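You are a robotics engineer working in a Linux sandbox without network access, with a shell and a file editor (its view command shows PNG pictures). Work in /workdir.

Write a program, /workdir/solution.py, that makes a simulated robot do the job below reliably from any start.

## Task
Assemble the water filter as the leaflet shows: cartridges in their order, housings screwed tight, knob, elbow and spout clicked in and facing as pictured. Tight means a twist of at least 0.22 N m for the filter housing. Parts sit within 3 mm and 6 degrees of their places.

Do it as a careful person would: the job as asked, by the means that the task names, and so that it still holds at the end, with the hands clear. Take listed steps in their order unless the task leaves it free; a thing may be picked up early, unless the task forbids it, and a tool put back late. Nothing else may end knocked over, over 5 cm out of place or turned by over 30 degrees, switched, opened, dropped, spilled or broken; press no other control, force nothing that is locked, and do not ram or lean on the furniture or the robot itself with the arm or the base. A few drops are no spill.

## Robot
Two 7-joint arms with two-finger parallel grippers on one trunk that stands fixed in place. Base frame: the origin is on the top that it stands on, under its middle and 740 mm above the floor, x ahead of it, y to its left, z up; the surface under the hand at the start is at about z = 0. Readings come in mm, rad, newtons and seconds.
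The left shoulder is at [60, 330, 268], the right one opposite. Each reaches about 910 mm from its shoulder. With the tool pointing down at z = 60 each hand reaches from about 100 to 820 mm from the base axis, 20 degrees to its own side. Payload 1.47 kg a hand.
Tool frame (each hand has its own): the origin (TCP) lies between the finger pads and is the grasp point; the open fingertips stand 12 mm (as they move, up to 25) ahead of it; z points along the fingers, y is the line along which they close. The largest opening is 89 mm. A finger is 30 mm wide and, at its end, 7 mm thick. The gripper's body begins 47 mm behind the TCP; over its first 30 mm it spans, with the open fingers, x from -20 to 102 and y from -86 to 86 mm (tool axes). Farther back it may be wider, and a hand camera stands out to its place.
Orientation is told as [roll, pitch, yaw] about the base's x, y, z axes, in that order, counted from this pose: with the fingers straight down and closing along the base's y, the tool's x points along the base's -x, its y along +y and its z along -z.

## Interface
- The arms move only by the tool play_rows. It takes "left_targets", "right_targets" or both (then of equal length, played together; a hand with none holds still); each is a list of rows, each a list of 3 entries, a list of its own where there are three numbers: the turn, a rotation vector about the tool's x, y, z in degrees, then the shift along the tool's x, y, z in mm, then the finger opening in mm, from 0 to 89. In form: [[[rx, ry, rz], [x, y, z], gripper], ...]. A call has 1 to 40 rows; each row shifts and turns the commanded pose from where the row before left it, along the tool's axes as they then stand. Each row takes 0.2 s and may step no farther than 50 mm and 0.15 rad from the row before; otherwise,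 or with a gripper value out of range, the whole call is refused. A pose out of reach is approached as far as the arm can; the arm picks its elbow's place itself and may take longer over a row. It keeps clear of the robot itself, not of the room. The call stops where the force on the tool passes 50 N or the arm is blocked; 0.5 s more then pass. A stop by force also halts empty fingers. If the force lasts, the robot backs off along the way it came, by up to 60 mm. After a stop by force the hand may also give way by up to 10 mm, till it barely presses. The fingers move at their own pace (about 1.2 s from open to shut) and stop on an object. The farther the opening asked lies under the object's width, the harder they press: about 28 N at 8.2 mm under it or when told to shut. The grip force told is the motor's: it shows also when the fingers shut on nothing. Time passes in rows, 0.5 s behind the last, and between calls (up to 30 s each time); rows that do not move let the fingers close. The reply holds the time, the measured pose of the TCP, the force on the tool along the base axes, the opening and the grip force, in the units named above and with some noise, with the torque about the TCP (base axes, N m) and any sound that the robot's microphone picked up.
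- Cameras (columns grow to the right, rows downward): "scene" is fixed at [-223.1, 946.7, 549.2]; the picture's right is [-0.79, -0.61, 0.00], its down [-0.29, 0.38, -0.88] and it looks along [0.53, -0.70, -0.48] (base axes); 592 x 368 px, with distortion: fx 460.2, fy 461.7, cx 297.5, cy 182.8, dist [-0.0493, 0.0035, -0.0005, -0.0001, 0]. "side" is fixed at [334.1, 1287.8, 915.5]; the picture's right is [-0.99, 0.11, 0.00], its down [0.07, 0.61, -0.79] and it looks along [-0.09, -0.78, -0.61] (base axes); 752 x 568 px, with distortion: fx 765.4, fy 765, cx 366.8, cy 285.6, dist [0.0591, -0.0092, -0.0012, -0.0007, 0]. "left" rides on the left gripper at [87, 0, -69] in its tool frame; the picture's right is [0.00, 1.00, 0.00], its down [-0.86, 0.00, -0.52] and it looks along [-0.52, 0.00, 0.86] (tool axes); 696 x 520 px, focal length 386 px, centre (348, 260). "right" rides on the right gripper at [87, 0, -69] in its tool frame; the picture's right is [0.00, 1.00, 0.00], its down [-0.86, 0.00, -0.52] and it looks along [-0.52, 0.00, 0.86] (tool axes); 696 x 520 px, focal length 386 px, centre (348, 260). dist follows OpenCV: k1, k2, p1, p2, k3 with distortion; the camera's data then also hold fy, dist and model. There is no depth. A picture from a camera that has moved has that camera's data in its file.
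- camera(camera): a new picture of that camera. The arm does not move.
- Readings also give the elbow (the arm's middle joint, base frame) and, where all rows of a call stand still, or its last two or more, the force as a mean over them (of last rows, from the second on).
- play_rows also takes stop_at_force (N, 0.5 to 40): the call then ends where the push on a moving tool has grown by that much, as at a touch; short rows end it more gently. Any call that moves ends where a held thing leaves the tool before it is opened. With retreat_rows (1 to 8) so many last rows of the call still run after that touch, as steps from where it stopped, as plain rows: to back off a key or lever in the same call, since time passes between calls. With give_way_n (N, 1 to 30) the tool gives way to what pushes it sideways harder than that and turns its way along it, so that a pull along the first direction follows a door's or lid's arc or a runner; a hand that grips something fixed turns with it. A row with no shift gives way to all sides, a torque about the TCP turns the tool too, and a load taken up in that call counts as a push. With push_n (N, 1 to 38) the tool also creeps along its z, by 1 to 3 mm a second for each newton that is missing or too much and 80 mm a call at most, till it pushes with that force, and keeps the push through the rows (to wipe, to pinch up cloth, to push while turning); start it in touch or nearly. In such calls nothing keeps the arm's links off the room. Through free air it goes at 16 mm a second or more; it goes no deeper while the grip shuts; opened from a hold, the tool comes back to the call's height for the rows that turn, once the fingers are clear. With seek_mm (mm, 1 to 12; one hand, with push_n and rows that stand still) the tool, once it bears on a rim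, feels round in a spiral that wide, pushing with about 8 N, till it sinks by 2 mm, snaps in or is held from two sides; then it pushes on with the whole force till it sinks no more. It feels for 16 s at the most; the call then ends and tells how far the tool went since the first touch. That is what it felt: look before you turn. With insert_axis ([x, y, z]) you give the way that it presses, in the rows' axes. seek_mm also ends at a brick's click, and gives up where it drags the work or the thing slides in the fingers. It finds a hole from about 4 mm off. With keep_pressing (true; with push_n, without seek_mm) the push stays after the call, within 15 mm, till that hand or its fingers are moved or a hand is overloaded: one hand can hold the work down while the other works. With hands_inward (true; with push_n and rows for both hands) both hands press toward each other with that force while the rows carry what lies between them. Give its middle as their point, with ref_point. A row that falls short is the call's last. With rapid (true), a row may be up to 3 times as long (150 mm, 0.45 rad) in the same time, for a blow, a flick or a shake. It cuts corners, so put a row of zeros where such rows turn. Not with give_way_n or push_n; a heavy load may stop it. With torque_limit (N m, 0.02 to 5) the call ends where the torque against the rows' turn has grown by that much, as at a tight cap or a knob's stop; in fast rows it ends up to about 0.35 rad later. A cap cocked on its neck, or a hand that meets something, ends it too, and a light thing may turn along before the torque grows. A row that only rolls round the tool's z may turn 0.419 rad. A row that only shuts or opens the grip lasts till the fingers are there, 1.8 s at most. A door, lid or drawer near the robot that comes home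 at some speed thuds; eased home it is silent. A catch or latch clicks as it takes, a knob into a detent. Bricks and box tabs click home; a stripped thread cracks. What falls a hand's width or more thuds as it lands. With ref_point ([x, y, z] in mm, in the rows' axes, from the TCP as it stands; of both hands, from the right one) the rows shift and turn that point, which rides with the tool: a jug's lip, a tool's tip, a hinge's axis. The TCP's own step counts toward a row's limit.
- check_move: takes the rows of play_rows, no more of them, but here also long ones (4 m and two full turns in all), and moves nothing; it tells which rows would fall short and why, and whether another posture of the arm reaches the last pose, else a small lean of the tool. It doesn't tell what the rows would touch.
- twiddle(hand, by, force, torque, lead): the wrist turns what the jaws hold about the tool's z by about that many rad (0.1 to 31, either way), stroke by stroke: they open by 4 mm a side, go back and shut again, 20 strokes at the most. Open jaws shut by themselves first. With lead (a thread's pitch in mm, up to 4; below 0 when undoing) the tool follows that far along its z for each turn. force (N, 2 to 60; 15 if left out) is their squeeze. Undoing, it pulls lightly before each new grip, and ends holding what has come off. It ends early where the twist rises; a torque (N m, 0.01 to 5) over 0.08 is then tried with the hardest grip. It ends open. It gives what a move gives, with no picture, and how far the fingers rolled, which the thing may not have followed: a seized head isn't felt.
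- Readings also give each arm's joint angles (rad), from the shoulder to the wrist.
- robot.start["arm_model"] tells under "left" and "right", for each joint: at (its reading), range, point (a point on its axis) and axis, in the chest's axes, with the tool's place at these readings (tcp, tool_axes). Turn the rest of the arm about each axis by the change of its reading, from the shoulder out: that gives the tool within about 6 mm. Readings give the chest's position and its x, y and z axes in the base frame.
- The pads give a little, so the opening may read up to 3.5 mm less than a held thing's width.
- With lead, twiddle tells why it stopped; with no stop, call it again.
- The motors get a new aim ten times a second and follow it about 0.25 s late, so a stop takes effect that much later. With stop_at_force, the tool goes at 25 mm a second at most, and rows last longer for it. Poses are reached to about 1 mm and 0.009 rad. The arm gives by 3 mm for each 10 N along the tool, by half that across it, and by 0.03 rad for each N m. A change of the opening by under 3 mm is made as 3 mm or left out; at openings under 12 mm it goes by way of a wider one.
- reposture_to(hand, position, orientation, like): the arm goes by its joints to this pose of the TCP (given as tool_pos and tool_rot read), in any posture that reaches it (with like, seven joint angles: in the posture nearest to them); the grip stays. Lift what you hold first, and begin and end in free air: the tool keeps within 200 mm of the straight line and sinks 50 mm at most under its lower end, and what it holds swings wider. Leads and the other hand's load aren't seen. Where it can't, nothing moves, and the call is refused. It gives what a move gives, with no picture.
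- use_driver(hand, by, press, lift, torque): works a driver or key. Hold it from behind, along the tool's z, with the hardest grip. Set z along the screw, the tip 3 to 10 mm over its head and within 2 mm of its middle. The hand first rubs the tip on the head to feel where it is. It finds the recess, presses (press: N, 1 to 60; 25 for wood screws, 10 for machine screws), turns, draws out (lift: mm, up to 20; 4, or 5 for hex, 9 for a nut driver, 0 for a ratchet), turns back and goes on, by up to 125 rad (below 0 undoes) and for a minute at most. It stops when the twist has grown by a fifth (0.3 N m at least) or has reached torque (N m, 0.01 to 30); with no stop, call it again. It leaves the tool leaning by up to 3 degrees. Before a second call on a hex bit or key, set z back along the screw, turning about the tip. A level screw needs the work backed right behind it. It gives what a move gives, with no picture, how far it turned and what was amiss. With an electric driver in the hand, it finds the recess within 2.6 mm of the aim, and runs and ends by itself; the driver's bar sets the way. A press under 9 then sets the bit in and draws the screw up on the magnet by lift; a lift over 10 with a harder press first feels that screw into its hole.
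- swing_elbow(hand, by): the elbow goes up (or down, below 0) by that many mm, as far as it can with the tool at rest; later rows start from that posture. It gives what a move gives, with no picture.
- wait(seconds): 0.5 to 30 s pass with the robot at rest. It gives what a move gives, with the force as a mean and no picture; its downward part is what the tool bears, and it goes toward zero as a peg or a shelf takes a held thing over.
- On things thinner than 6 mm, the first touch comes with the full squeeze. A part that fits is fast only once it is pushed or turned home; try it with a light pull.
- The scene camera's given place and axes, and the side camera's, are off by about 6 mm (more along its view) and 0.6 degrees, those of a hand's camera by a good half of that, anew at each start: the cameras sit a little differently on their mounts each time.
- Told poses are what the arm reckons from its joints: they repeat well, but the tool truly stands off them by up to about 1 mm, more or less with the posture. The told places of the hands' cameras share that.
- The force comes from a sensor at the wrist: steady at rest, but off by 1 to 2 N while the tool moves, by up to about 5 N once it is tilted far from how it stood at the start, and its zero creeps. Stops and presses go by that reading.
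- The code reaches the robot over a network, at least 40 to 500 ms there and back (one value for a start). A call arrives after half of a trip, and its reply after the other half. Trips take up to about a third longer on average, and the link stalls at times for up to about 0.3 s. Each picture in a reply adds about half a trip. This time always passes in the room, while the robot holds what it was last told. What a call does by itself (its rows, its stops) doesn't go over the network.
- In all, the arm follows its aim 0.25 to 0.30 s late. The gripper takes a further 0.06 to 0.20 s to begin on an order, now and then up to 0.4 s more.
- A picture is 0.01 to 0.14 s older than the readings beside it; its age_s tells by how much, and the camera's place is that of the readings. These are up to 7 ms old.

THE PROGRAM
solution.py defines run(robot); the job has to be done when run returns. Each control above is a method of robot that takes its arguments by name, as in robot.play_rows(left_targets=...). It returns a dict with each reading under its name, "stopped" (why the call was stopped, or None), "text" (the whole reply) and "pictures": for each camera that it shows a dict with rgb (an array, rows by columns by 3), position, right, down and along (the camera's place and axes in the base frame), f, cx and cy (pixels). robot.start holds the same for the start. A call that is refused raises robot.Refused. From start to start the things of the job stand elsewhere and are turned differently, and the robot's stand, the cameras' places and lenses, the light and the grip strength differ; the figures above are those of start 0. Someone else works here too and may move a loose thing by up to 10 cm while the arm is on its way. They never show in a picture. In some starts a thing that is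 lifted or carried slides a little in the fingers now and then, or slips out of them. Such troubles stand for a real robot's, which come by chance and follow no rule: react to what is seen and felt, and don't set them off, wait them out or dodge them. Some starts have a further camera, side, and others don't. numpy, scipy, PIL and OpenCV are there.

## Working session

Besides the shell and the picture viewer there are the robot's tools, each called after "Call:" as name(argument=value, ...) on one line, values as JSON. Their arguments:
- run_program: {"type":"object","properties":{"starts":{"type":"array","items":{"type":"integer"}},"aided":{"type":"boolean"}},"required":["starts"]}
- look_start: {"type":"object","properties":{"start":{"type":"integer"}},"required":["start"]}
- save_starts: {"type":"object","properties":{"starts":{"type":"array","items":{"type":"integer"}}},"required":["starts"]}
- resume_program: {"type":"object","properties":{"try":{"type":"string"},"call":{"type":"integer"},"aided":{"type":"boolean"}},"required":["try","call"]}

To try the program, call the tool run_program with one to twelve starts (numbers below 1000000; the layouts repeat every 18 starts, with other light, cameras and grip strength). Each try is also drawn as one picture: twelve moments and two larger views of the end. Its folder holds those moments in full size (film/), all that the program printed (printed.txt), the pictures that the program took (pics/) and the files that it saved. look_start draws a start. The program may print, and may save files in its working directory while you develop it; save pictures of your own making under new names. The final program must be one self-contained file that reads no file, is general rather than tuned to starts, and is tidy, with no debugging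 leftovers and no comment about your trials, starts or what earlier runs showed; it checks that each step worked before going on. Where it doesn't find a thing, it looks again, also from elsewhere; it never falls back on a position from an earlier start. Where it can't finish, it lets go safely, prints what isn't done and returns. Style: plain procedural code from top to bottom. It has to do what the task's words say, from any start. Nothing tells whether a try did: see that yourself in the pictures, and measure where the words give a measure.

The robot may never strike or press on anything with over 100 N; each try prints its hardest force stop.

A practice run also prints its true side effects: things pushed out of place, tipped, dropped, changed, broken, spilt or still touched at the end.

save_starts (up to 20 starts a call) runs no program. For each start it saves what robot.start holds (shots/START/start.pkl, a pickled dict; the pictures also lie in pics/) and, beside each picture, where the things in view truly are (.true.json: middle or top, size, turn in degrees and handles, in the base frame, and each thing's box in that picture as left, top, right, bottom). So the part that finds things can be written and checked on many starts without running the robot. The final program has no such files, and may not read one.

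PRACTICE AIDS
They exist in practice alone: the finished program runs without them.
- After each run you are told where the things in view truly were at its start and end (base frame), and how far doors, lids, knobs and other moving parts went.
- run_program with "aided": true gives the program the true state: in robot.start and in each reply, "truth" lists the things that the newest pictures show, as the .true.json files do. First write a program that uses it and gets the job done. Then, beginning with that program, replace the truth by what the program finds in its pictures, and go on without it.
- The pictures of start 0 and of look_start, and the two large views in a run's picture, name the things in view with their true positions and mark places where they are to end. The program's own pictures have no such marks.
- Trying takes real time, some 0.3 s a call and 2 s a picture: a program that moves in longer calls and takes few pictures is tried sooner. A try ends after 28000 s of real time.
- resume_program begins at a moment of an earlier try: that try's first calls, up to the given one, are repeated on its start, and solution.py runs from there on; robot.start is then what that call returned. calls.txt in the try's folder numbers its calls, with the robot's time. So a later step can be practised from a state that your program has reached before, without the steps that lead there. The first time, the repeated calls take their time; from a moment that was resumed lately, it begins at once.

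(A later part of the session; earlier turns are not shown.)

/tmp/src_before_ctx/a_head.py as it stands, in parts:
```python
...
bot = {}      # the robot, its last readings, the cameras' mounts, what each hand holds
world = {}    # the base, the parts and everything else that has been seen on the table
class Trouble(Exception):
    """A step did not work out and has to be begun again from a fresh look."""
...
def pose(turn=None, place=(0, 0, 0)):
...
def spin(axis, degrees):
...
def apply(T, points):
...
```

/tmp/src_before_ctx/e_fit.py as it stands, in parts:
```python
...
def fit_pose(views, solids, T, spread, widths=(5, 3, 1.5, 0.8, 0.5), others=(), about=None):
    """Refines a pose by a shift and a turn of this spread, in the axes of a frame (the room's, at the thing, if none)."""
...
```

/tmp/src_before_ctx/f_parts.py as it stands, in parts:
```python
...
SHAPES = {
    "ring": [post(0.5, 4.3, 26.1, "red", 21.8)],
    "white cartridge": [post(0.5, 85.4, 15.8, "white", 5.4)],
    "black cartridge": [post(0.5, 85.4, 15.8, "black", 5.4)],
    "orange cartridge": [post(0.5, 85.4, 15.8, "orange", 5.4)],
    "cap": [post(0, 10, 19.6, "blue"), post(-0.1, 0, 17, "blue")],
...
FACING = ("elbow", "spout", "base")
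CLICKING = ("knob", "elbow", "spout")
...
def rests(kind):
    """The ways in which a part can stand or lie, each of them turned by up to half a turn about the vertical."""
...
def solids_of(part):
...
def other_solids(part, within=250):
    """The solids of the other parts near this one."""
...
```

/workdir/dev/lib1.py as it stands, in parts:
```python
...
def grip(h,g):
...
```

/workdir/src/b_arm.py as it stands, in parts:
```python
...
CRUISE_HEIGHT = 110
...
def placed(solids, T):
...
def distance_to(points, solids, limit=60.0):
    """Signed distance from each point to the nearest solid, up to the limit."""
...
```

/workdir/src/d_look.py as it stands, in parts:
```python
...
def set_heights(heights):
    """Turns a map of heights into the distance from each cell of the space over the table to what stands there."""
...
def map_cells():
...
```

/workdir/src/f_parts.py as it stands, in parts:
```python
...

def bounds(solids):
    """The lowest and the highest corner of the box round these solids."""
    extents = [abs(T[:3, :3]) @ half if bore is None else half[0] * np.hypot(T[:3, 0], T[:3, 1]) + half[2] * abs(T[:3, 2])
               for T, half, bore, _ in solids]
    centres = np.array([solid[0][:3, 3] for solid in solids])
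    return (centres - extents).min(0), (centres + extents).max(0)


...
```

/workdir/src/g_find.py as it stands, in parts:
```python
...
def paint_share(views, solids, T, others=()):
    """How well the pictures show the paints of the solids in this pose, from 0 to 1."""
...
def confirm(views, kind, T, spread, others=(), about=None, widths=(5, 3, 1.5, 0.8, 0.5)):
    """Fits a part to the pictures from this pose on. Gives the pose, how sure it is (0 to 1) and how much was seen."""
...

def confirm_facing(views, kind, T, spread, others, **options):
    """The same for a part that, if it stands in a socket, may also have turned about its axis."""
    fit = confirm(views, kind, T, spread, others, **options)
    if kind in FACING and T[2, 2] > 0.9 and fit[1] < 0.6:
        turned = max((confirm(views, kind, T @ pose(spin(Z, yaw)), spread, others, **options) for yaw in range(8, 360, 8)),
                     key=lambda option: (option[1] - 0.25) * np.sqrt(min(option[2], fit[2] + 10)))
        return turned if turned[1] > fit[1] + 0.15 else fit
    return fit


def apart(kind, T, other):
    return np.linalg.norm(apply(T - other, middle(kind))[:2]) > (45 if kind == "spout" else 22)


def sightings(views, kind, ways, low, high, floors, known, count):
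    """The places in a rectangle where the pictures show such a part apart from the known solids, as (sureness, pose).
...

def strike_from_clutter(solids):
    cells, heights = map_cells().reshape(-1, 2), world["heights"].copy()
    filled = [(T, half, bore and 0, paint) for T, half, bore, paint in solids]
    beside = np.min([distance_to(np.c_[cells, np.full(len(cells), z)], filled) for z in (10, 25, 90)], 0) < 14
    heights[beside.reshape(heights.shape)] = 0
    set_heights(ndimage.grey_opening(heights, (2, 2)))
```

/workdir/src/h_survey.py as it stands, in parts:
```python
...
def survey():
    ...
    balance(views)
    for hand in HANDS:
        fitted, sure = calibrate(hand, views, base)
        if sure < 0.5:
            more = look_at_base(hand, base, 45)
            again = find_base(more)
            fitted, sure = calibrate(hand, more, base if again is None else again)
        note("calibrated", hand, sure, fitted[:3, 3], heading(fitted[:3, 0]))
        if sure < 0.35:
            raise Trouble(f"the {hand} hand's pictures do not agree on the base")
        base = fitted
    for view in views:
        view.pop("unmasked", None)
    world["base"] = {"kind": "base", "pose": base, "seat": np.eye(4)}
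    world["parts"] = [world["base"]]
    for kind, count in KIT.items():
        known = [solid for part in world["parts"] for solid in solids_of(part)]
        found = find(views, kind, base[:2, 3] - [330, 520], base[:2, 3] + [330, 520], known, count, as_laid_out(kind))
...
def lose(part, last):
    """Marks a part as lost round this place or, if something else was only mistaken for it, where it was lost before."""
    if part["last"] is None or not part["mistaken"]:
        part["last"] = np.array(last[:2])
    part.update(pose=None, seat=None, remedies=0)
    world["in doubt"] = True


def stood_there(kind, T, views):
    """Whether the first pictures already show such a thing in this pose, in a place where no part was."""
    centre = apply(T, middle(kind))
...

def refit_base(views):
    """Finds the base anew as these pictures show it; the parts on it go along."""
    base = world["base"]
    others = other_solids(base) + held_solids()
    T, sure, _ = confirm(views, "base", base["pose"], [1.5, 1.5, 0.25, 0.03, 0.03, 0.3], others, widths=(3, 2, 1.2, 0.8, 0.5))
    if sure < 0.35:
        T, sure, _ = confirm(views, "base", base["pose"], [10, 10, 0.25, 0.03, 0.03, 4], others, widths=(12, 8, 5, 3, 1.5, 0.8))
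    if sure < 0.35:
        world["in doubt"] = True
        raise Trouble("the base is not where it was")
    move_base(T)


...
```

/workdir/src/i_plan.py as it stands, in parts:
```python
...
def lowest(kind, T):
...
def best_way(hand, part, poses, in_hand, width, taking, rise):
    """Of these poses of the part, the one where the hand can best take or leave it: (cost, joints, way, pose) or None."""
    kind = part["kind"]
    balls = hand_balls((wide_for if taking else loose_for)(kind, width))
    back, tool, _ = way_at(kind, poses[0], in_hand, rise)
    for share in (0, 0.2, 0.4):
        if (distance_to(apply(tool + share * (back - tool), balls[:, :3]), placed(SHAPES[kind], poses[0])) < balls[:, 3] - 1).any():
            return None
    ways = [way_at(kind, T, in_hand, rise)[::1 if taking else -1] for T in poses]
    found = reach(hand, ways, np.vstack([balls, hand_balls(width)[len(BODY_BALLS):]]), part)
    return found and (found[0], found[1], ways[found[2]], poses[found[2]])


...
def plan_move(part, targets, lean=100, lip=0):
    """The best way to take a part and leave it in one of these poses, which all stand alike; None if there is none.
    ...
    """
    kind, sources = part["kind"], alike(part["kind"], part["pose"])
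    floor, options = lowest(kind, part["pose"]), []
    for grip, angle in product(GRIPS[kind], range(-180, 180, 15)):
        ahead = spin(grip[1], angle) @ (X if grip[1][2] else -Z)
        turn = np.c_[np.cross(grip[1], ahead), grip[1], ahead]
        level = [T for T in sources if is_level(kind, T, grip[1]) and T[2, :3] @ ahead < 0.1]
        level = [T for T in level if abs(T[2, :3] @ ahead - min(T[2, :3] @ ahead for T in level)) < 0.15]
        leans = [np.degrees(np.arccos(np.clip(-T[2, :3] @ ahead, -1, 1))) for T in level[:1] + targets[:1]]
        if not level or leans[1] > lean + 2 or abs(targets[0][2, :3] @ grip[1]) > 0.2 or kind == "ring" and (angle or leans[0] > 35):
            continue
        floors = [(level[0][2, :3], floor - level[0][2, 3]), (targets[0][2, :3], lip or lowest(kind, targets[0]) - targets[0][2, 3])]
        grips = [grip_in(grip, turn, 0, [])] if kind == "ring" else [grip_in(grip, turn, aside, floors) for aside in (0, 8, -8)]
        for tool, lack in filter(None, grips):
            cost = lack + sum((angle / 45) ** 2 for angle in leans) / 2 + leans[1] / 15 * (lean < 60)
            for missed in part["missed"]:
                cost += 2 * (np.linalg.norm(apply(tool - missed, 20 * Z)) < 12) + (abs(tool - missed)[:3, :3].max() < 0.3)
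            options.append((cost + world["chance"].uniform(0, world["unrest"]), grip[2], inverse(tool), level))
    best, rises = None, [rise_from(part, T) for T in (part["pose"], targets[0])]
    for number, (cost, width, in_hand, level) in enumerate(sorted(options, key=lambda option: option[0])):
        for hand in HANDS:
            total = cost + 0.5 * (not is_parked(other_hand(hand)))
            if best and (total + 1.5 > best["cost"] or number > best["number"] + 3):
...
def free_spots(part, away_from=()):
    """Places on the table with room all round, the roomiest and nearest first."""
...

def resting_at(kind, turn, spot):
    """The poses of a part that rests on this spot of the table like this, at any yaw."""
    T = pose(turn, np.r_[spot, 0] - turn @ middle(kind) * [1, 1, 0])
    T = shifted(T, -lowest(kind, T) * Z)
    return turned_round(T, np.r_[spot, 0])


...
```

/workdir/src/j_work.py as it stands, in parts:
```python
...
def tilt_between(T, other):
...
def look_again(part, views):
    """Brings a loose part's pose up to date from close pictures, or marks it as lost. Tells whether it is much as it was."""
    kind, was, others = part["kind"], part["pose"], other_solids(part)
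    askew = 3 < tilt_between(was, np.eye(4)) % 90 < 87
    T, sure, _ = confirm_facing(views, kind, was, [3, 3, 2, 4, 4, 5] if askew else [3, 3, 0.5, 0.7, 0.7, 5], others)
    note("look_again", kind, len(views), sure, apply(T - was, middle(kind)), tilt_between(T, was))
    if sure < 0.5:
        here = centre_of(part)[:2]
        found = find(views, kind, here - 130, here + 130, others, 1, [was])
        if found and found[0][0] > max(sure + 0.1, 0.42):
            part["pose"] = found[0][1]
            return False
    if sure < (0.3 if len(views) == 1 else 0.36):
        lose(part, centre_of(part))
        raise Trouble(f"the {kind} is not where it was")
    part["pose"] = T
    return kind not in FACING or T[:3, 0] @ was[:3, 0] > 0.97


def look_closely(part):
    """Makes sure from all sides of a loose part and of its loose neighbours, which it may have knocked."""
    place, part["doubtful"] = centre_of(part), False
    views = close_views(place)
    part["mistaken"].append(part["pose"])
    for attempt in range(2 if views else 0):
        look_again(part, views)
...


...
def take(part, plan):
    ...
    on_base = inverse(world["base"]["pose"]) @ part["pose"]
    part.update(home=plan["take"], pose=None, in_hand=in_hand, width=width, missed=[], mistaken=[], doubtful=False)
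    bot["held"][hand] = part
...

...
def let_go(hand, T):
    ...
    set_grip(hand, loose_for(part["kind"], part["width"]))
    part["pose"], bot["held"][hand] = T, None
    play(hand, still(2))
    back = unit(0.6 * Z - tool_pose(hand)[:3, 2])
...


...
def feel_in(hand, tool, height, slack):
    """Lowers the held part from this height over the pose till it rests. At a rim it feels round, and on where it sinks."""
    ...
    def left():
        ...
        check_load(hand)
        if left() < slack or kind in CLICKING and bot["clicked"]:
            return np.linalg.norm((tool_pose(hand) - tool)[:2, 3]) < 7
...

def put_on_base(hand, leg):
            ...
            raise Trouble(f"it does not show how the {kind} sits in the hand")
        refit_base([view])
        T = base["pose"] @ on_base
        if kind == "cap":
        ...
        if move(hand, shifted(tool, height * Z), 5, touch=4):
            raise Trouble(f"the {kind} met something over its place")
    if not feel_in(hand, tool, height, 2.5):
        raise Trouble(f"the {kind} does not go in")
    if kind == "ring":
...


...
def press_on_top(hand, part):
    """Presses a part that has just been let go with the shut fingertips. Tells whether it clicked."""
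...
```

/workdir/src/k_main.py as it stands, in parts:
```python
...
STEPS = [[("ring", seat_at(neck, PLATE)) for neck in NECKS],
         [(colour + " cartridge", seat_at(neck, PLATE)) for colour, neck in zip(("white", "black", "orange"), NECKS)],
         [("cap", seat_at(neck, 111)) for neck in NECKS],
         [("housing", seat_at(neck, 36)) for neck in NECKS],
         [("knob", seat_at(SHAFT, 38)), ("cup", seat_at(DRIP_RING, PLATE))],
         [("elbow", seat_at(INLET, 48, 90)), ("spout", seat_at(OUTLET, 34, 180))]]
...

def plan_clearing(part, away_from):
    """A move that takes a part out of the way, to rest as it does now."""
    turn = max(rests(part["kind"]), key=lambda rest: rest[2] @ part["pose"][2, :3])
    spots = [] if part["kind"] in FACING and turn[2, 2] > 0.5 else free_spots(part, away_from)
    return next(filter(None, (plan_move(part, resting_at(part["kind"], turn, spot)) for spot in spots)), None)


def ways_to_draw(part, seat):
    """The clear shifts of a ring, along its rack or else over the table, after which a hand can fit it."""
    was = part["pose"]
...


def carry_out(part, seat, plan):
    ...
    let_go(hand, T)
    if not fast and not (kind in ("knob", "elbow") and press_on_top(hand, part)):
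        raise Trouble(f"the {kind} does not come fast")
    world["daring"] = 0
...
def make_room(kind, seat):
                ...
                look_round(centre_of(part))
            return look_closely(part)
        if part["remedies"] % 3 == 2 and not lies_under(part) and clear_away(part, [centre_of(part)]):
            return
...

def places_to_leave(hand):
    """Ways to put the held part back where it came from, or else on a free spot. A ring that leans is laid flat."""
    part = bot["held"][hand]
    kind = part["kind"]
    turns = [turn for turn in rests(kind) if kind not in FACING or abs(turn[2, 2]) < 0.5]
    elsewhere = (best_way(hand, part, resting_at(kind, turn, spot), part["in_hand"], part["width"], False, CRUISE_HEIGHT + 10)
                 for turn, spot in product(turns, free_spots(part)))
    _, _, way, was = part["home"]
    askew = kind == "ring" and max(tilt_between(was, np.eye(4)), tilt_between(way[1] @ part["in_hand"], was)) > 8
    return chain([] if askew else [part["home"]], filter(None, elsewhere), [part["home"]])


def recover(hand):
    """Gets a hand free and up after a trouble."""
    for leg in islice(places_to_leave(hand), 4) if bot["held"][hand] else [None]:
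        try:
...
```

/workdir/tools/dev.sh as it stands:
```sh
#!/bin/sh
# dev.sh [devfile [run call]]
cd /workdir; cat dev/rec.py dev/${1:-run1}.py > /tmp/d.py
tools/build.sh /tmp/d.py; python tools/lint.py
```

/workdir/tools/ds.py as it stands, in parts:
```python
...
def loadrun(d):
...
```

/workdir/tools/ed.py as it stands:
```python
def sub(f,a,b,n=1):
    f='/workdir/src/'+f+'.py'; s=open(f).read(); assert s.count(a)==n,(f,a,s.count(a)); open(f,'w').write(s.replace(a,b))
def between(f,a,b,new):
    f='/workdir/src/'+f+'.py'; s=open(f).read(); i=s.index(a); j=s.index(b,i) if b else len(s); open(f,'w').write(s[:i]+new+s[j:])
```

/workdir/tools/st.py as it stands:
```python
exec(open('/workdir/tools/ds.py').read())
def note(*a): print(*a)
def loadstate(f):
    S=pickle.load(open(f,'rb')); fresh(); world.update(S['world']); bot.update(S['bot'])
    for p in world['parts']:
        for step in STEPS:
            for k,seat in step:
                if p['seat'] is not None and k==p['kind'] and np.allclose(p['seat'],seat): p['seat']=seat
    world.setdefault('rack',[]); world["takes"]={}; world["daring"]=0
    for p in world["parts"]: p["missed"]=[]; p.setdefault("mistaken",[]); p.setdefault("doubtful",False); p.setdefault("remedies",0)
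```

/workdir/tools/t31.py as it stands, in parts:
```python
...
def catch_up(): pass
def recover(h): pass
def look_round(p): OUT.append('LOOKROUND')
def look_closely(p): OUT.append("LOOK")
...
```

View /workdir/view/a.png

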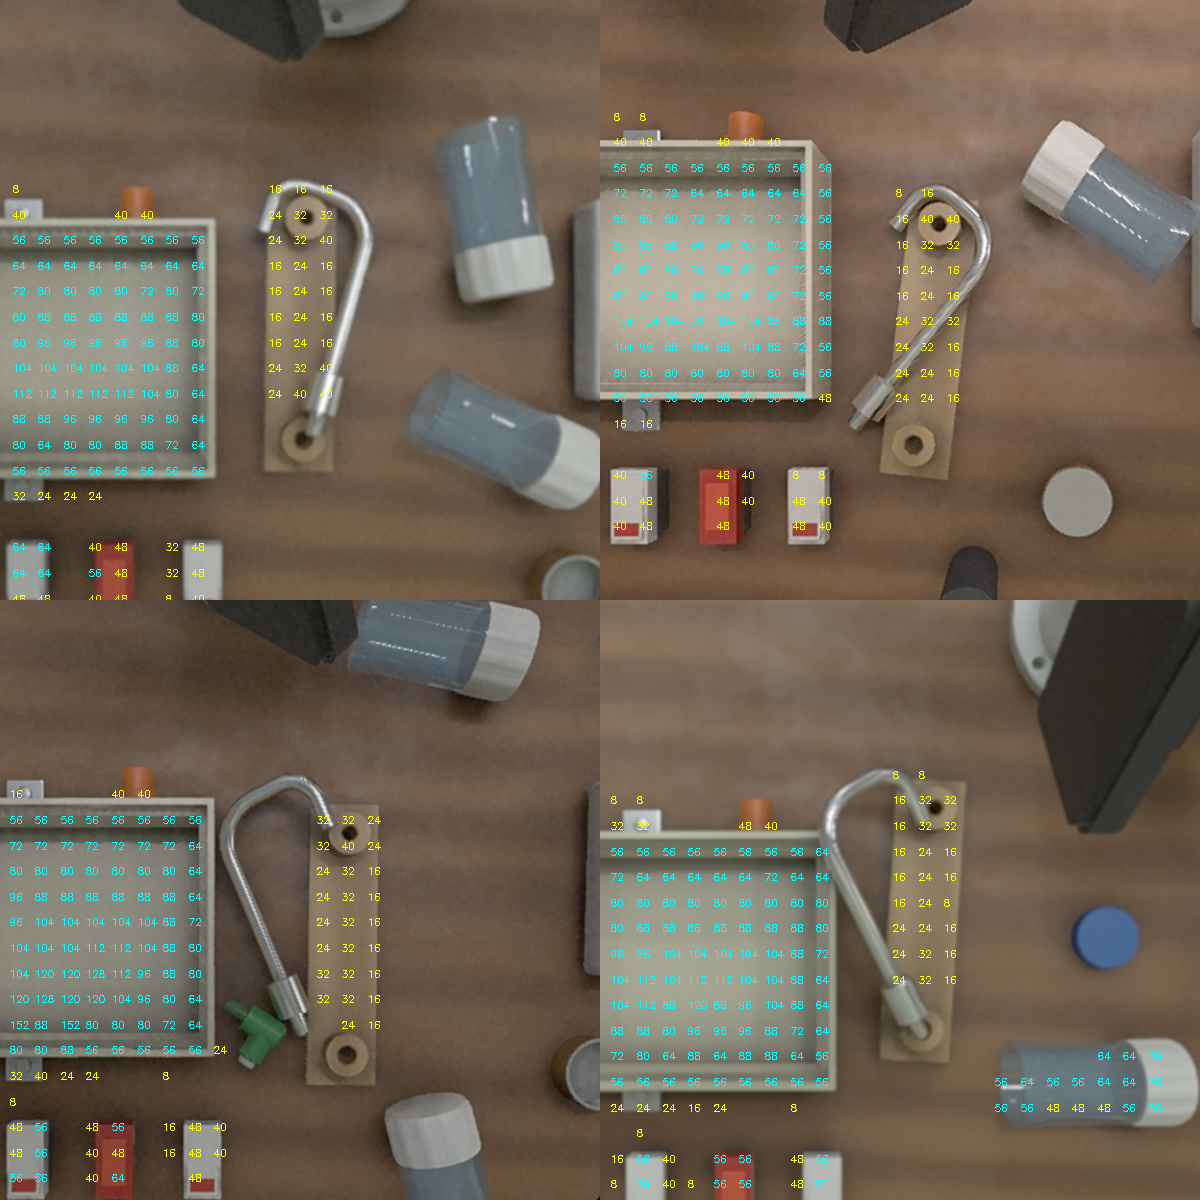

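```bash
cd /workdir && grep "found housing" runs/039_start148/printed.txt runs/036_start*/printed.txt | awk '$5<0.56' | cut -c1-120; echo; grep -h "^#.* found" runs/03[679]*/printed.txt | awk '{k=$4; s=$5; if ($5=="cartridge") s=$6; if (!(k in m) || s<m[k]) m[k]=s; n[k]++; t[k]+=s; if (s<0.5) low[k]++} END {for (k in m) print k, "min", m[k], "mean", t[k]/n[k], "n<0.5", low[k]+0, "of", n[k]}'; grep "MOVE elbow" runs/036_start106/printed.txt runs/03*_start88/printed.txt | cut -c1-150
cat > /tmp/a.py <<'EOF'
exec(open('/workdir/tools/fv.py').read())
import re
BEND=SHAPES['spout'][4:]
def scan(V,T,others,sp):
    R=[confirm(V,'spout',T@pose(spin(Z,y)),sp,others) for y in range(0,360,12)]
    f=R[0]; R=[r for r in R if r[0][:3,0]@f[0][:3,0]<0.97]
    def m(r):
        _,b=fit_pose(V,BEND,r[0],[.01]*6,(0.5,),others); return np.array([r[1],paint_share(V,BEND,r[0],others),b.sum()/max(len(b),20*len(V))])
    M=np.array([m(r) for r in R]); a=m(f); k=M.sum(1).argmax()
    return '%s vs %s'%(a,M[k])
for d in sorted(glob.glob('/workdir/runs/036_*'))[:8]:
    L=loadrun(d); m=re.findall(r'#(\d+) t\d+ == MOVE spout',open(d+'/printed.txt').read())
    if not m: continue
    st=int(m[-1]); loadstate(d+'/state_%d.pkl'%st); p=[p for p in world['parts'] if p['kind']=='spout'][0]; V=[v for v in L['views'] if v['call']>st]
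    T=world['base']['pose']@STEPS[5][1][1]
    print(d[-8:],scan(V[:1],p['pose'],other_solids(p),[3,3,.5,.7,.7,5]),'| 4:',scan(V[-4:],T,other_solids(p),[1,1,2,2,2,4]),flush=True)
d='/workdir/runs/039_start145'; L=loadrun(d); loadstate(d+'/state_323.pkl'); p=[p for p in world['parts'] if p['kind']=='spout'][0]
for a,b in ((303,306),(307,323),(324,326)): print('wrong',scan([v for v in L['views'] if a<=v['call']<=b],p['pose'],other_solids(p),[3,3,.5,.7,.7,5]))
EOF
python /tmp/a.py
```

```text
runs/039_start148/printed.txt:#74 t104 found housing 0.51 [423.9 -92.4 26.1]
runs/039_start148/printed.txt:#74 t104 found housing 0.43 [43.9 -206.6 26.2]
runs/039_start148/printed.txt:#74 t104 found housing 0.40 [347.9 -349.5 26.3]
runs/036_start102/printed.txt:#81 t120 found housing 0.54 [139.4 -97.8 26.5]
runs/036_start102/printed.txt:#81 t120 found housing 0.47 [330.0 -97.5 26.3]
runs/036_start102/printed.txt:#81 t120 found housing 0.32 [164.8 11.4 31.2]
runs/036_start103/printed.txt:#93 t132 found housing 0.55 [414.4 107.3 26.3]
runs/036_start106/printed.txt:#94 t134 found housing 0.47 [225.1 -279.3 26.0]
runs/036_start106/printed.txt:#94 t134 found housing 0.46 [127.2 -64.5 26.1]
runs/036_start92/printed.txt:#71 t120 found housing 0.53 [119.6 -67.2 25.7]
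runs/036_start92/printed.txt:#71 t120 found housing 0.49 [152.7 -220.7 26.1]
runs/036_start95/printed.txt:#70 t108 found housing 0.42 [135.6 52.8 26.3]
runs/036_start98/printed.txt:#74 t96 found housing 0.53 [486.2 -71.6 26.2]
runs/036_start98/printed.txt:#74 t96 found housing 0.52 [85.3 114.4 26.0]

orange min 0.73 mean 0.903846 n<0.5 0 of 26
cap min 0.54 mean 0.829744 n<0.5 0 of 78
white min 0.50 mean 0.829231 n<0.5 0 of 26
ring min 0.73 mean 0.894744 n<0.5 0 of 78
spout min 0.49 mean 0.676154 n<0.5 1 of 26
cup min 0.62 mean 0.773462 n<0.5 0 of 26
knob min 0.49 mean 0.627308 n<0.5 1 of 26
elbow min 0.47 mean 0.725769 n<0.5 1 of 26
black min 0.63 mean 0.887692 n<0.5 0 of 26
housing min 0.32 mean 0.576923 n<0.5 16 of 78
runs/036_start106/printed.txt:#595 t1300 == MOVE elbow right table 29.01 lean 15>15 [94.6 -232.2 8.5] -> [83.8 -156.6 8.4]
runs/036_start106/printed.txt:#620 t1364 == MOVE elbow left socket 14.86 lean 15>75 [95.8 -155.2 8.4] -> [232.3 147.3 49.8]
runs/036_start106/printed.txt:#646 t1419 == MOVE elbow left seat 6.97 lean 0>0 [227.4 154.5 56.2] -> [231.7 146.8 49.6]
start102 [0.5  0.46 0.52] vs [0.55 0.54 0.36] | 4: [0.57 0.73 0.53] vs [0.53 0.68 0.32]
start103 [0.8  0.95 0.91] vs [0.52 0.41 0.24] | 4: [0.54 0.71 0.55] vs [0.47 0.8  0.28]
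start104 [0.87 0.86 0.76] vs [0.61 0.73 0.21] | 4: [0.69 0.66 0.68] vs [0.53 0.69 0.17]
start106 [0.69 0.92 0.85] vs [0.53 0.6  0.37] | 4: [0.54 0.72 0.45] vs [0.48 0.86 0.16]
start107 [0.85 0.94 0.85] vs [0.61 0.55 0.23] | 4: [0.57 0.77 0.57] vs [0.42 0.75 0.19]
_start90 [0.84 0.87 0.79] vs [0.61 0.61 0.24] | 4: [0.54 0.74 0.53] vs [0.51 0.55 0.26]
_start92 [0.74 0.85 0.67] vs [0.56 0.52 0.17] | 4: [0.65 0.63 0.53] vs [0.55 0.75 0.11]
wrong [0.72 0.09 0.54] vs [0.79 0.71 0.59]
wrong [0.61 0.23 0.38] vs [0.69 0.67 0.62]
wrong [0.63 0.67 0.5 ] vs [0.72 0.69 0.64]
```

```bash
cd /workdir && grep -h "look_again" runs/03[679]*/printed.txt | sed 's/ cartridge//' | awk '{k=$4" n"($5>1?4:1); s=$6; v[k]=v[k]" "s} END {for (k in v) print k":"v[k]}' | sort | python -c "
import sys,numpy as np
for l in sys.stdin:
    k,v=l.split(':'); v=np.sort(np.array(v.split(),float)); print(k,len(v),'low:',v[:9],'median',np.median(v))"; grep -A3 -B1 "spotted\|no housing" runs/036_start102/printed.txt | head -20 | cut -c1-160;  grep  "look_again housing 4" runs/036*/printed.txt | cut -c1-120
```

```text
black n1 29 low: [0.   0.69 0.86 0.88 0.92 0.92 0.92 0.94 0.95] median 0.97
black n4 3 low: [0.88 0.91 0.94] median 0.91
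cap n1 62 low: [0.5  0.51 0.51 0.52 0.71 0.77 0.8  0.83 0.84] median 0.91
cap n4 4 low: [0.   0.   0.   0.87] median 0.0
cup n1 23 low: [0.5  0.57 0.78 0.79 0.82 0.85 0.85 0.86 0.86] median 0.88
cup n4 2 low: [0.22 0.72] median 0.47
elbow n1 64 low: [0.58 0.64 0.68 0.69 0.71 0.71 0.71 0.72 0.72] median 0.795
elbow n4 10 low: [0.69 0.69 0.71 0.72 0.72 0.74 0.74 0.74 0.78] median 0.73
housing n1 129 low: [0.01 0.02 0.07 0.27 0.3  0.43 0.51 0.52 0.53] median 0.73
housing n4 13 low: [0.4  0.44 0.53 0.56 0.56 0.58 0.58 0.59 0.6 ] median 0.58
knob n1 28 low: [0.54 0.6  0.72 0.78 0.78 0.78 0.79 0.8  0.8 ] median 0.88
knob n4 10 low: [0.   0.16 0.25 0.35 0.38 0.44 0.56 0.6  0.61] median 0.41000000000000003
orange n1 22 low: [0.71 0.84 0.9  0.91 0.93 0.94 0.95 0.95 0.95] median 0.955
orange n4 1 low: [0.83] median 0.83
ring n1 74 low: [0.11 0.74 0.75 0.78 0.82 0.86 0.88 0.88 0.88] median 0.94
ring n4 12 low: [0.8  0.8  0.84 0.85 0.88 0.88 0.88 0.89 0.89] median 0.88
spout n1 48 low: [0.   0.19 0.44 0.47 0.49 0.5  0.5  0.51 0.52] median 0.65
spout n4 45 low: [0.1  0.16 0.17 0.29 0.31 0.42 0.46 0.46 0.47] median 0.56
white n1 21 low: [0.51 0.6  0.62 0.66 0.74 0.79 0.82 0.89 0.91] median 0.91
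runs/036_start102/printed.txt:#347 t609 look_again housing 4 0.60 [0.2 0.4 -0.3] 0.47
runs/036_start102/printed.txt:#498 t1067 look_again housing 4 0.53 [-0.3 -0.0 -0.2] 0.24
runs/036_start103/printed.txt:#519 t978 look_again housing 4 0.56 [0.5 0.1 -0.0] 0.39
runs/036_start106/printed.txt:#370 t599 look_again housing 4 0.58 [0.9 -3.0 0.1] 1.53
runs/036_start106/printed.txt:#383 t616 look_again housing 4 0.56 [-0.2 0.7 -0.2] 4.48
runs/036_start95/printed.txt:#344 t613 look_again housing 4 0.40 [0.3 -0.9 -0.5] 0.60
```

```bash
cd /workdir && grep -B3 "did not close" runs/03[679]*/printed.txt | cut -c6-170 | head -40; grep -h "grip housing" runs/03[679]*/printed.txt | awk '{print $5}' | sort -n | tr '\n' ' '; for s in 126 133 137; do awk '{print}' runs/038_start$s/calls.txt | grep -c . ; done
```

```text
036_start103/printed.txt-#166 t269 == MOVE ring left seat 11.14 lean 0>0 [160.9 383.3 13.6] -> [264.8 31.6 51.4]
036_start103/printed.txt-#171 t278 look_again ring 1 0.88 [-0.1 -1.1 0.0] 0.11
036_start103/printed.txt-#175 t290 grip ring 0.00 [-0.2 0.2 7.8]
036_start103/printed.txt:the fingers did not close on the ring

036_start107/printed.txt-#307 t472 == MOVE cap right seat 3.60 lean 0>0 [433.3 97.5 4.9] -> [313.9 80.2 110.8]
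036_start107/printed.txt-#313 t480 look_again cap 1 0.94 [-0.8 -0.2 0.1] 0.18
036_start107/printed.txt-#317 t490 grip cap 28.90 [-0.0 0.2 -0.3]
036_start107/printed.txt:the fingers did not close on the cap

036_start92/printed.txt-#298 t572 == MOVE cap left seat 3.46 lean 0>0 [428.4 103.0 4.9] -> [318.4 68.9 111.2]
036_start92/printed.txt-#301 t578 look_again cap 1 0.90 [-1.0 -0.1 0.1] 0.20
036_start92/printed.txt-#305 t588 grip cap 28.90 [-0.1 0.5 0.2]
036_start92/printed.txt:the fingers did not close on the cap

037_start109/printed.txt-#204 t319 == MOVE ring left seat 6.42 lean 0>0 [416.8 514.0 11.3] -> [321.0 95.5 50.9]
037_start109/printed.txt-#207 t324 look_again ring 1 0.82 [0.1 -0.1 -0.6] 1.52
037_start109/printed.txt-#212 t334 grip ring 0.00 [0.2 -0.2 8.1]
037_start109/printed.txt:the fingers did not close on the ring

037_start109/printed.txt-#996 t1883 == MOVE cup left seat 4.03 lean 7>0 [445.0 -14.7 20.4] -> [273.0 22.2 32.1]
037_start109/printed.txt-#999 t1890 look_again cup 1 0.57 [-1.6 -0.5 -0.7] 0.61
037_start109/printed.txt-#1003 t1900 grip cup 33.70 [1.7 -0.6 3.0]
037_start109/printed.txt:the fingers did not close on the cup

037_start118/printed.txt-#422 t785 == MOVE cap left seat 2.89 lean 0>0 [459.3 225.9 4.9] -> [336.2 268.6 110.3]
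037_start118/printed.txt-#426 t793 look_again cap 1 0.91 [-0.9 -0.5 0.0] 0.14
037_start118/printed.txt-#430 t804 grip cap 28.80 [-0.1 0.6 0.0]
037_start118/printed.txt:the fingers did not close on the cap

037_start123/printed.txt-#207 t326 == MOVE ring left seat 5.98 lean 0>0 [448.8 636.5 9.1] -> [305.7 270.7 51.4]
037_start123/printed.txt-#211 t332 look_again ring 1 0.94 [0.5 -0.2 0.1] 0.25
037_start123/printed.txt-#216 t343 grip ring 0.00 [0.9 0.3 9.2]
037_start123/printed.txt:the fingers did not close on the ring

037_start123/printed.txt-#233 t366 == MOVE ring left seat 7.95 lean 0>0 [449.4 636.4 9.2] -> [305.7 270.7 51.4]
037_start123/printed.txt-#236 t371 look_again ring 1 0.92 [0.5 0.4 -0.2] 0.42
037_start123/printed.txt-#241 t381 grip ring 0.00 [0.3 0.6 8.6]
037_start123/printed.txt:the fingers did not close on the ring

49.00 49.20 49.30 49.50 49.50 49.60 49.60 49.60 49.60 49.60 49.60 49.60 49.60 49.60 49.70 49.70 49.70 49.90 49.90 49.90 49.90 50.00 50.00 50.00 50.10 50.10 50.20 50.20 50.20 50.30 50.30 50.40 50.40 50.40 50.40 50.40 50.40 50.40 50.40 50.40 50.40 50.40 50.40 50.40 50.40 50.40 50.40 50.40 50.40 50.40 50.50 50.50 50.50 50.50 50.70 50.70 50.70 50.70 50.70 50.70 50.70 50.70 50.70 50.70 50.70 50.70 50.70 50.70 50.70 50.70 50.70 50.70 50.70 50.70 50.80 50.80 50.80 50.80 50.80 50.80 50.80 50.80 50.80 50.80 50.80 50.80 50.80 50.80 50.80 50.80 50.80 50.80 50.80 50.80 50.80 50.80 50.80 50.80 50.80 50.80 50.80 50.80 50.80 50.80 50.80 50.80 50.80 50.80 50.80 50.80 50.80 50.80 50.80 50.80 50.80 50.90 50.90 50.90 50.90 50.90 50.90 50.90 51.10 51.10 716
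746
758
```

```bash
cd /workdir && (python tools/t31.py 90 92 95 97 98 99 > /tmp/before1.txt 2>&1 & python tools/t31.py 101 102 103 104 106 107 > /tmp/before2.txt 2>&1; wait); cat > /tmp/e.py <<'EOF'
exec(open('/workdir/tools/ed.py').read())
# facing
sub('f_parts', '''KIT = {''', '''SHAPES["bend"] = SHAPES["spout"][4:]
KIT = {''')
between('g_find', 'def confirm_facing', 'def apart', '''def confirm_facing(views, kind, T, spread, others, **options):
    """The same for a part that, if it stands in a socket, may also have turned about its axis. A spout shows that by its bend."""
    def facing(fit):
        return confirm(views, "bend", fit[0], [0.1] * 6, others, widths=[0.5]) if kind == "spout" else fit

    fit = confirm(views, kind, T, spread, others, **options)
    _, sure, seen = facing(fit)
    if kind not in FACING or T[2, 2] < 0.9 or sure > 0.6:
        return fit
    turned = [confirm(views, kind, T @ pose(spin(Z, yaw)), spread, others, **options) for yaw in range(8, 360, 8)]
    best, (_, surer, _) = max(zip(turned, map(facing, turned)), key=lambda both: (both[1][1] - 0.25) * np.sqrt(min(both[1][2], seen + 10)))
    return best if surer > sure + (0.12 if kind == "spout" else 0.15) else fit


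''')
# leaning
sub('f_parts', '''def bounds(solids):''', '''def leans(kind, T):
    """Whether a part in this pose neither stands nor lies flat."""
    return max(abs(T[2, 2]), abs(T[2, 1]) if kind in FACING else np.hypot(*T[2, :2])) < 0.998


def bounds(solids):''')
sub('j_work', '''    askew = 3 < tilt_between(was, np.eye(4)) % 90 < 87
    T, sure, _ = confirm_facing(views, kind, was, [3, 3, 2, 4, 4, 5] if askew else [3, 3, 0.5, 0.7, 0.7, 5], others)''',
'''    T, sure, _ = confirm_facing(views, kind, was, [3, 3, 2, 4, 4, 5] if leans(kind, was) else [3, 3, 0.5, 0.7, 0.7, 5], others)''')
sub('j_work', '''            part["pose"] = found[0][1]
            return False
    if sure < (0.3 if len(views) == 1 else 0.36):''', '''            part.update(pose=found[0][1], doubtful=len(views) == 1)
            return False
    if sure < (0.3 if len(views) == 1 or kind == "housing" else 0.36):''')
sub('j_work', '''    part["pose"] = T
    return kind not in FACING or T[:3, 0] @ was[:3, 0] > 0.97''', '''    turned = kind in FACING and T[:3, 0] @ was[:3, 0] < 0.97
    part.update(pose=T, doubtful=turned and len(views) == 1)
    return not turned''')
sub('j_work', 'missed=[], mistaken=[], doubtful=False)', 'last=None, missed=[], mistaken=[], doubtful=False)')
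sub('j_work', '''    part["pose"], bot["held"][hand] = T, None
''', '''    part.update(pose=T, doubtful=part["kind"] == "spout" or leans(part["kind"], T))
    bot["held"][hand] = None
''')
sub('i_plan', '''        leans = [np.degrees''', '''        tilts = [np.degrees''')
sub('i_plan', '''        if not level or leans[1] > lean + 2 or abs(targets[0][2, :3] @ grip[1]) > 0.2 or kind == "ring" and (angle or leans[0] > 35):''',
'''        if not level or tilts[1] > lean + 2 or abs(targets[0][2, :3] @ grip[1]) > 0.2:
            continue
        if kind == "ring" and (angle or tilts[0] > 35):''')
sub('i_plan', '''sum((angle / 45) ** 2 for angle in leans) / 2 + leans[1] / 15''', '''sum((tilt / 45) ** 2 for tilt in tilts) / 2 + tilts[1] / 15''')
sub('i_plan', '''    for share in (0, 0.2, 0.4):
        if (distance_to(apply(tool + share * (back - tool), balls[:, :3]), placed(SHAPES[kind], poses[0])) < balls[:, 3] - 1).any():
            return None
''', '''    passing = np.vstack([apply(tool + share * (back - tool), balls[:, :3]) for share in np.arange(12) / 15])
    if (distance_to(passing, placed(SHAPES[kind], poses[0])).reshape(12, -1) < balls[:, 3] - 1).any():
        return None
''')
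between('k_main', 'def plan_clearing', 'def ways_to_draw', '''def plan_clearing(part, away_from):
    """A move that takes a part out of the way, to rest as it does now. One that leans is laid flat or else left to settle."""
    kind, now = part["kind"], part["pose"][:3, :3]
    turns = flat_rests(kind, now)[:1] + [now] * bool(leans(kind, now))
    spots = [] if kind in FACING and now[2, 2] > 0.9 else free_spots(part, away_from)
    return next(filter(None, (plan_move(part, resting_at(kind, turn, spot)) for turn, spot in product(turns, spots))), None)


''')
sub('i_plan', '''def resting_at(kind, turn, spot):''', '''def flat_rests(kind, like):
    """The ways in which a part can rest on the bare table, the one most like this pose first."""
    return sorted((turn for turn in rests(kind) if kind not in FACING or abs(turn[2, 2]) < 0.5), key=lambda turn: -turn[2] @ like[2, :3])


def resting_at(kind, turn, spot):''')
between('k_main', 'def places_to_leave', 'def recover', '''def places_to_leave(hand):
    """Ways to put the held part back where it came from, or else on a free spot.

    The free spot comes first for a ring that leans and for a part that has been tried from its place again and again.
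    """
    part = bot["held"][hand]
    kind, (_, _, way, was) = part["kind"], part["home"]
    elsewhere = (best_way(hand, part, resting_at(kind, turn, spot), part["in_hand"], part["width"], False, CRUISE_HEIGHT + 10)
                 for turn, spot in product(flat_rests(kind, was), free_spots(part, [was[:3, 3]] * (part["moves"] > 2))))
    askew = kind == "ring" and max(tilt_between(was, np.eye(4)), tilt_between(way[1] @ part["in_hand"], was)) > 8
    stuck = part["moves"] > 2 and part["moves"] % 2 and was[2, 2] < 0.9
    return chain([] if askew or stuck else [part["home"]], islice(filter(None, elsewhere), 2), [part["home"]])


''')
sub('k_main', 'for leg in islice(places_to_leave(hand), 4) if', 'for leg in places_to_leave(hand) if')
# low clutter
between('g_find', 'def strike_from_clutter', None, '''def strike_from_clutter(solids, beside=14, lower_than=np.inf):
    """Takes from the map what lies so close beside these solids."""
    cells, heights = map_cells().reshape(-1, 2), world["heights"].copy()
    filled = [(T, half, bore and 0, paint) for T, half, bore, paint in solids]
    gaps = np.min([distance_to(np.c_[cells, np.full(len(cells), z)], filled) for z in (10, 25, 45, 90)], 0)
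    heights[(gaps.reshape(heights.shape) < beside) & (heights < lower_than)] = 0
    set_heights(ndimage.grey_opening(heights, (2, 2)))


''')
sub('k_main', '''            return look_closely(part)
''', '''            look_closely(part)
            return strike_from_clutter(solids_of(part), 28, lowest(kind, part["pose"]) + 44)
''')
# base out of sight
sub('h_survey', '''def refit_base(views):
    """Finds the base anew as these pictures show it; the parts on it go along."""''', '''def refit_base(views, must_show=True):
    """Finds the base anew as these pictures show it; the parts on it go along."""''')
sub('h_survey', '''    if sure < 0.35:
        T, sure, _ = confirm(views, "base", base["pose"], [10,''', '''    if sure < 0.35 and not must_show:
        return
    if sure < 0.35:
        T, sure, _ = confirm(views, "base", base["pose"], [10,''')
sub('j_work', '''        refit_base([view])
        T = base["pose"] @ on_base''', '''        refit_base([view], must_show=view["tool"][2, 2] < -0.8)
        T = base["pose"] @ on_base''')
sub('j_work', '''            raise Trouble(f"the {kind} met something over its place")
    if not feel_in(hand, tool, height, 2.5):
''', '''            world["in doubt"] = True
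            raise Trouble(f"the {kind} met something over its place")
    if not feel_in(hand, tool, height, 2.5):
        world["in doubt"] = True
''')
sub('j_work', '''        if left() < slack or kind in CLICKING and bot["clicked"]:''', '''        if left() < slack + 3 * (attempt > 0 and kind in FACING) or kind in CLICKING and bot["clicked"]:''')
sub('k_main', '''    if not fast and not (kind in ("knob", "elbow") and press_on_top(hand, part)):
''', '''    if kind in ("knob", "elbow") and not bot["clicked"]:
        fast = press_on_top(hand, part) or fast
    if not fast:
''')
EOF
python /tmp/e.py; tail -5 src/g_find.py; tools/dev.sh x7full; (python tools/t31.py 90 92 95 97 98 99 > /tmp/after1.txt 2>&1 & python tools/t31.py 101 102 103 104 106 107 > /tmp/after2.txt 2>&1; wait); cat /tmp/after?.txt | cut -c1-250; diff <(cat /tmp/before?.txt | sed 's/ [0-9]*s / /') <(cat /tmp/after?.txt | sed 's/ [0-9]*s / /') | grep '^<' | cut -c1-250
```

```text
Still running in the background as job /tmp/bash_jobs.1000/94415b392289 (pid 25232).
```

```bash
cd /workdir; J=/tmp/bash_jobs.1000/94415b392289; ls -la $J; cat $J/rc; echo ---; tail -c 3000 $J/stdout; echo ---; tail -c 2000 $J/stderr; wc -l src/*
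```

```text
total 16
drwx------ 2 agent agent 4096 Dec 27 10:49 .
drwx------ 5 agent agent 4096 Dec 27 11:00 ..
-rw-r--r-- 1 agent agent    6 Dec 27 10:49 pid
-rw-r--r-- 1 agent agent    0 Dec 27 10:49 stderr
-rw-r--r-- 1 agent agent    0 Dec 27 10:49 stdout
-rw-r--r-- 1 agent agent  313 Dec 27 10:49 waiter
---
---
    61 src/a_head.py
   261 src/b_arm.py
   178 src/c_move.py
    61 src/d_look.py
   159 src/e_fit.py
   100 src/f_parts.py
   311 src/g_find.py
   177 src/h_survey.py
   175 src/i_plan.py
   404 src/j_work.py
   286 src/k_main.py
  2173 totalcat: /tmp/bash_jobs.1000/94415b392289/rc: No such file or directory
```

```bash
cd /workdir; ps aux | grep -E "python|t31" | head; ls -la /tmp/before* /tmp/after* /tmp/e.py 2>&1; cat /tmp/e.py | head -150
```

```text
agent    25280  0.0  0.0   4320  2604 ?        S    11:00   0:00 grep -E python|t31
ls: cannot access '/tmp/after*': No such file or directory
-rw-r--r-- 1 agent agent  564 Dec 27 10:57 /tmp/before1.txt
-rw-r--r-- 1 agent agent  711 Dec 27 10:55 /tmp/before2.txt
-rw-r--r-- 1 agent agent 4484 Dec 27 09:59 /tmp/e.py
exec(open('/workdir/tools/ed.py').read())
sub('g_find', '''def views_of(views, point, count=6):''', '''def thin_lines(views, corner, shape, cell):
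    """How well the pictures agree on something thin and bright in each cell of a box over the table."""
    thin = [cv2.morphologyEx(paint_map(view, "chrome"), cv2.MORPH_TOPHAT, np.ones((29, 29))) for view in views]
    total, seen = np.zeros((2, *shape), np.float32)
    for level, (view, image) in product(range(1, shape[2]), zip(views, thin)):
        grid = (corner[2] + (level + 0.5) * cell, corner[:2], shape[:2], cell)
        total[..., level] += level_image(view, image * clear_of_robot(view), *grid)
        seen[..., level] += level_image(view, clear_of_robot(view), *grid)
    return (total / 255 / np.maximum(seen, 2.5)) ** 2


def leaning_spouts(views, low, high, known):
    """Poses, the best first, in which the spout's tube runs along a thin, bright line that was not there at first."""
    cell, chance, corner = 3.0, np.random.default_rng(0), np.r_[np.array(low) - 60, -3]
    box = (corner, (*np.ceil((np.array(high) + 60 - corner[:2]) / cell).astype(int), 64), cell)
    lines = np.maximum(0, thin_lines(views, *box) - 1.5 * ndimage.maximum_filter(thin_lines(world["first views"], *box), 3))
    tube = np.vstack([np.arange(3, 118, 9)[:, None] * Z, SPOUT_BEND[1:]]) - 75 * Z

    def merits(volume, turns, places):
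        cells = ((places[..., None, :] + tube @ np.swapaxes(turns, -1, -2) - corner) / cell).astype(int)
        return volume[tuple(np.moveaxis(np.clip(cells, 0, np.array(volume.shape) - 1), -1, 0))].mean(-1)

    peaks = np.argwhere((lines == ndimage.maximum_filter(lines, 3)) & (lines > 0.05))
    places = corner + (peaks[np.argsort(-lines[tuple(peaks.T)])[:3000]] + 0.5) * cell
    places = places[distance_to(places, known) > 4][:400] if len(places) else places
    turns, thick = Rotation.random(6000, chance).as_matrix(), ndimage.maximum_filter(lines, 4)
    turns = turns[[merits(thick, turns, place).argmax() for place in places]]
    for spread in np.geomspace(8, 1, 30):
        steps = chance.normal(0, spread, (40, 6)) * (np.arange(40) > 0)[:, None]
        turns, places = Rotation.from_rotvec(steps[:, 3:] / 60).as_matrix()[:, None] @ turns, places + steps[:, None, :3] / 2
        best = merits(lines, turns, places).argmax(0), np.arange(places.shape[1])
        turns, places = turns[best], places[best]
    found = []
    for k in np.argsort(-merits(lines, turns, places)):
        T = pose(turns[k], places[k]) @ pose(None, -75 * Z)
        if all(abs(apply(T - other, SPOUT_BEND)).max() > 8 for other in found):
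            found.append(T)
    return found


def views_of(views, point, count=6):''')
sub('g_find', '''    A knob looks much the same however it lies, so it is tried on its side at every yaw.
''', '''    A knob looks much the same however it lies, so it is tried on its side at every yaw. A spout may lean in any way.
''')
sub('g_find', '''    for T, sure, _ in fitted:
        if sure > 0.3''', '''    for T in leaning_spouts(views, low, high, known + world["fixed"])[:10] if kind == "spout" and len(floors) > 1 else ():
        try_poses([T])
    for T, sure, _ in fitted:
        if sure > 0.3''')
sub('d_look', '''    world["in doubt"] = False
''', '''    world.update({"in doubt": False, "first views": []})
''')
sub('h_survey', '''def lose(part, last):
    part.update(pose=None, seat=None, last=np.array(last[:2]), remedies=0)
''', '''def lose(part, last):
    """Marks a part as lost round this place or, if something else was only mistaken for it, where it was lost before."""
    if part["last"] is None or not part["mistaken"]:
        part["last"] = np.array(last[:2])
    part.update(pose=None, seat=None, remedies=0)
''')
sub('h_survey', '''        for off in ((70, 0), (-50, 80), (-50, -80)):
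            views += look_down(*(part["last"] + off))
''', '''        for off in ((70, 0), (-50, 80), (-50, -80)):
            views += look_down(*(part["last"] + off))
        if part["kind"] == "spout" or part["mistaken"]:
            views += close_views(np.r_[part["last"], 40])
''')
sub('j_work', 'missed=[], doubtful=False)', 'missed=[], mistaken=[], doubtful=False)')
sub('i_plan', '''    + [((0, 0, z), side * X, 10.2, 4, 2 + abs(z - 75) / 15) for side in (1, -1) for z in (55, 75, 92)]}''',
'''    + [((0, 0, z), spin(Z, roll) @ X, 10.2, 4, 2 + abs(z - 75) / 15 + (roll % 180 > 0))
       for roll in range(0, 360, 18) for z in (55, 75, 92)]}''')
```

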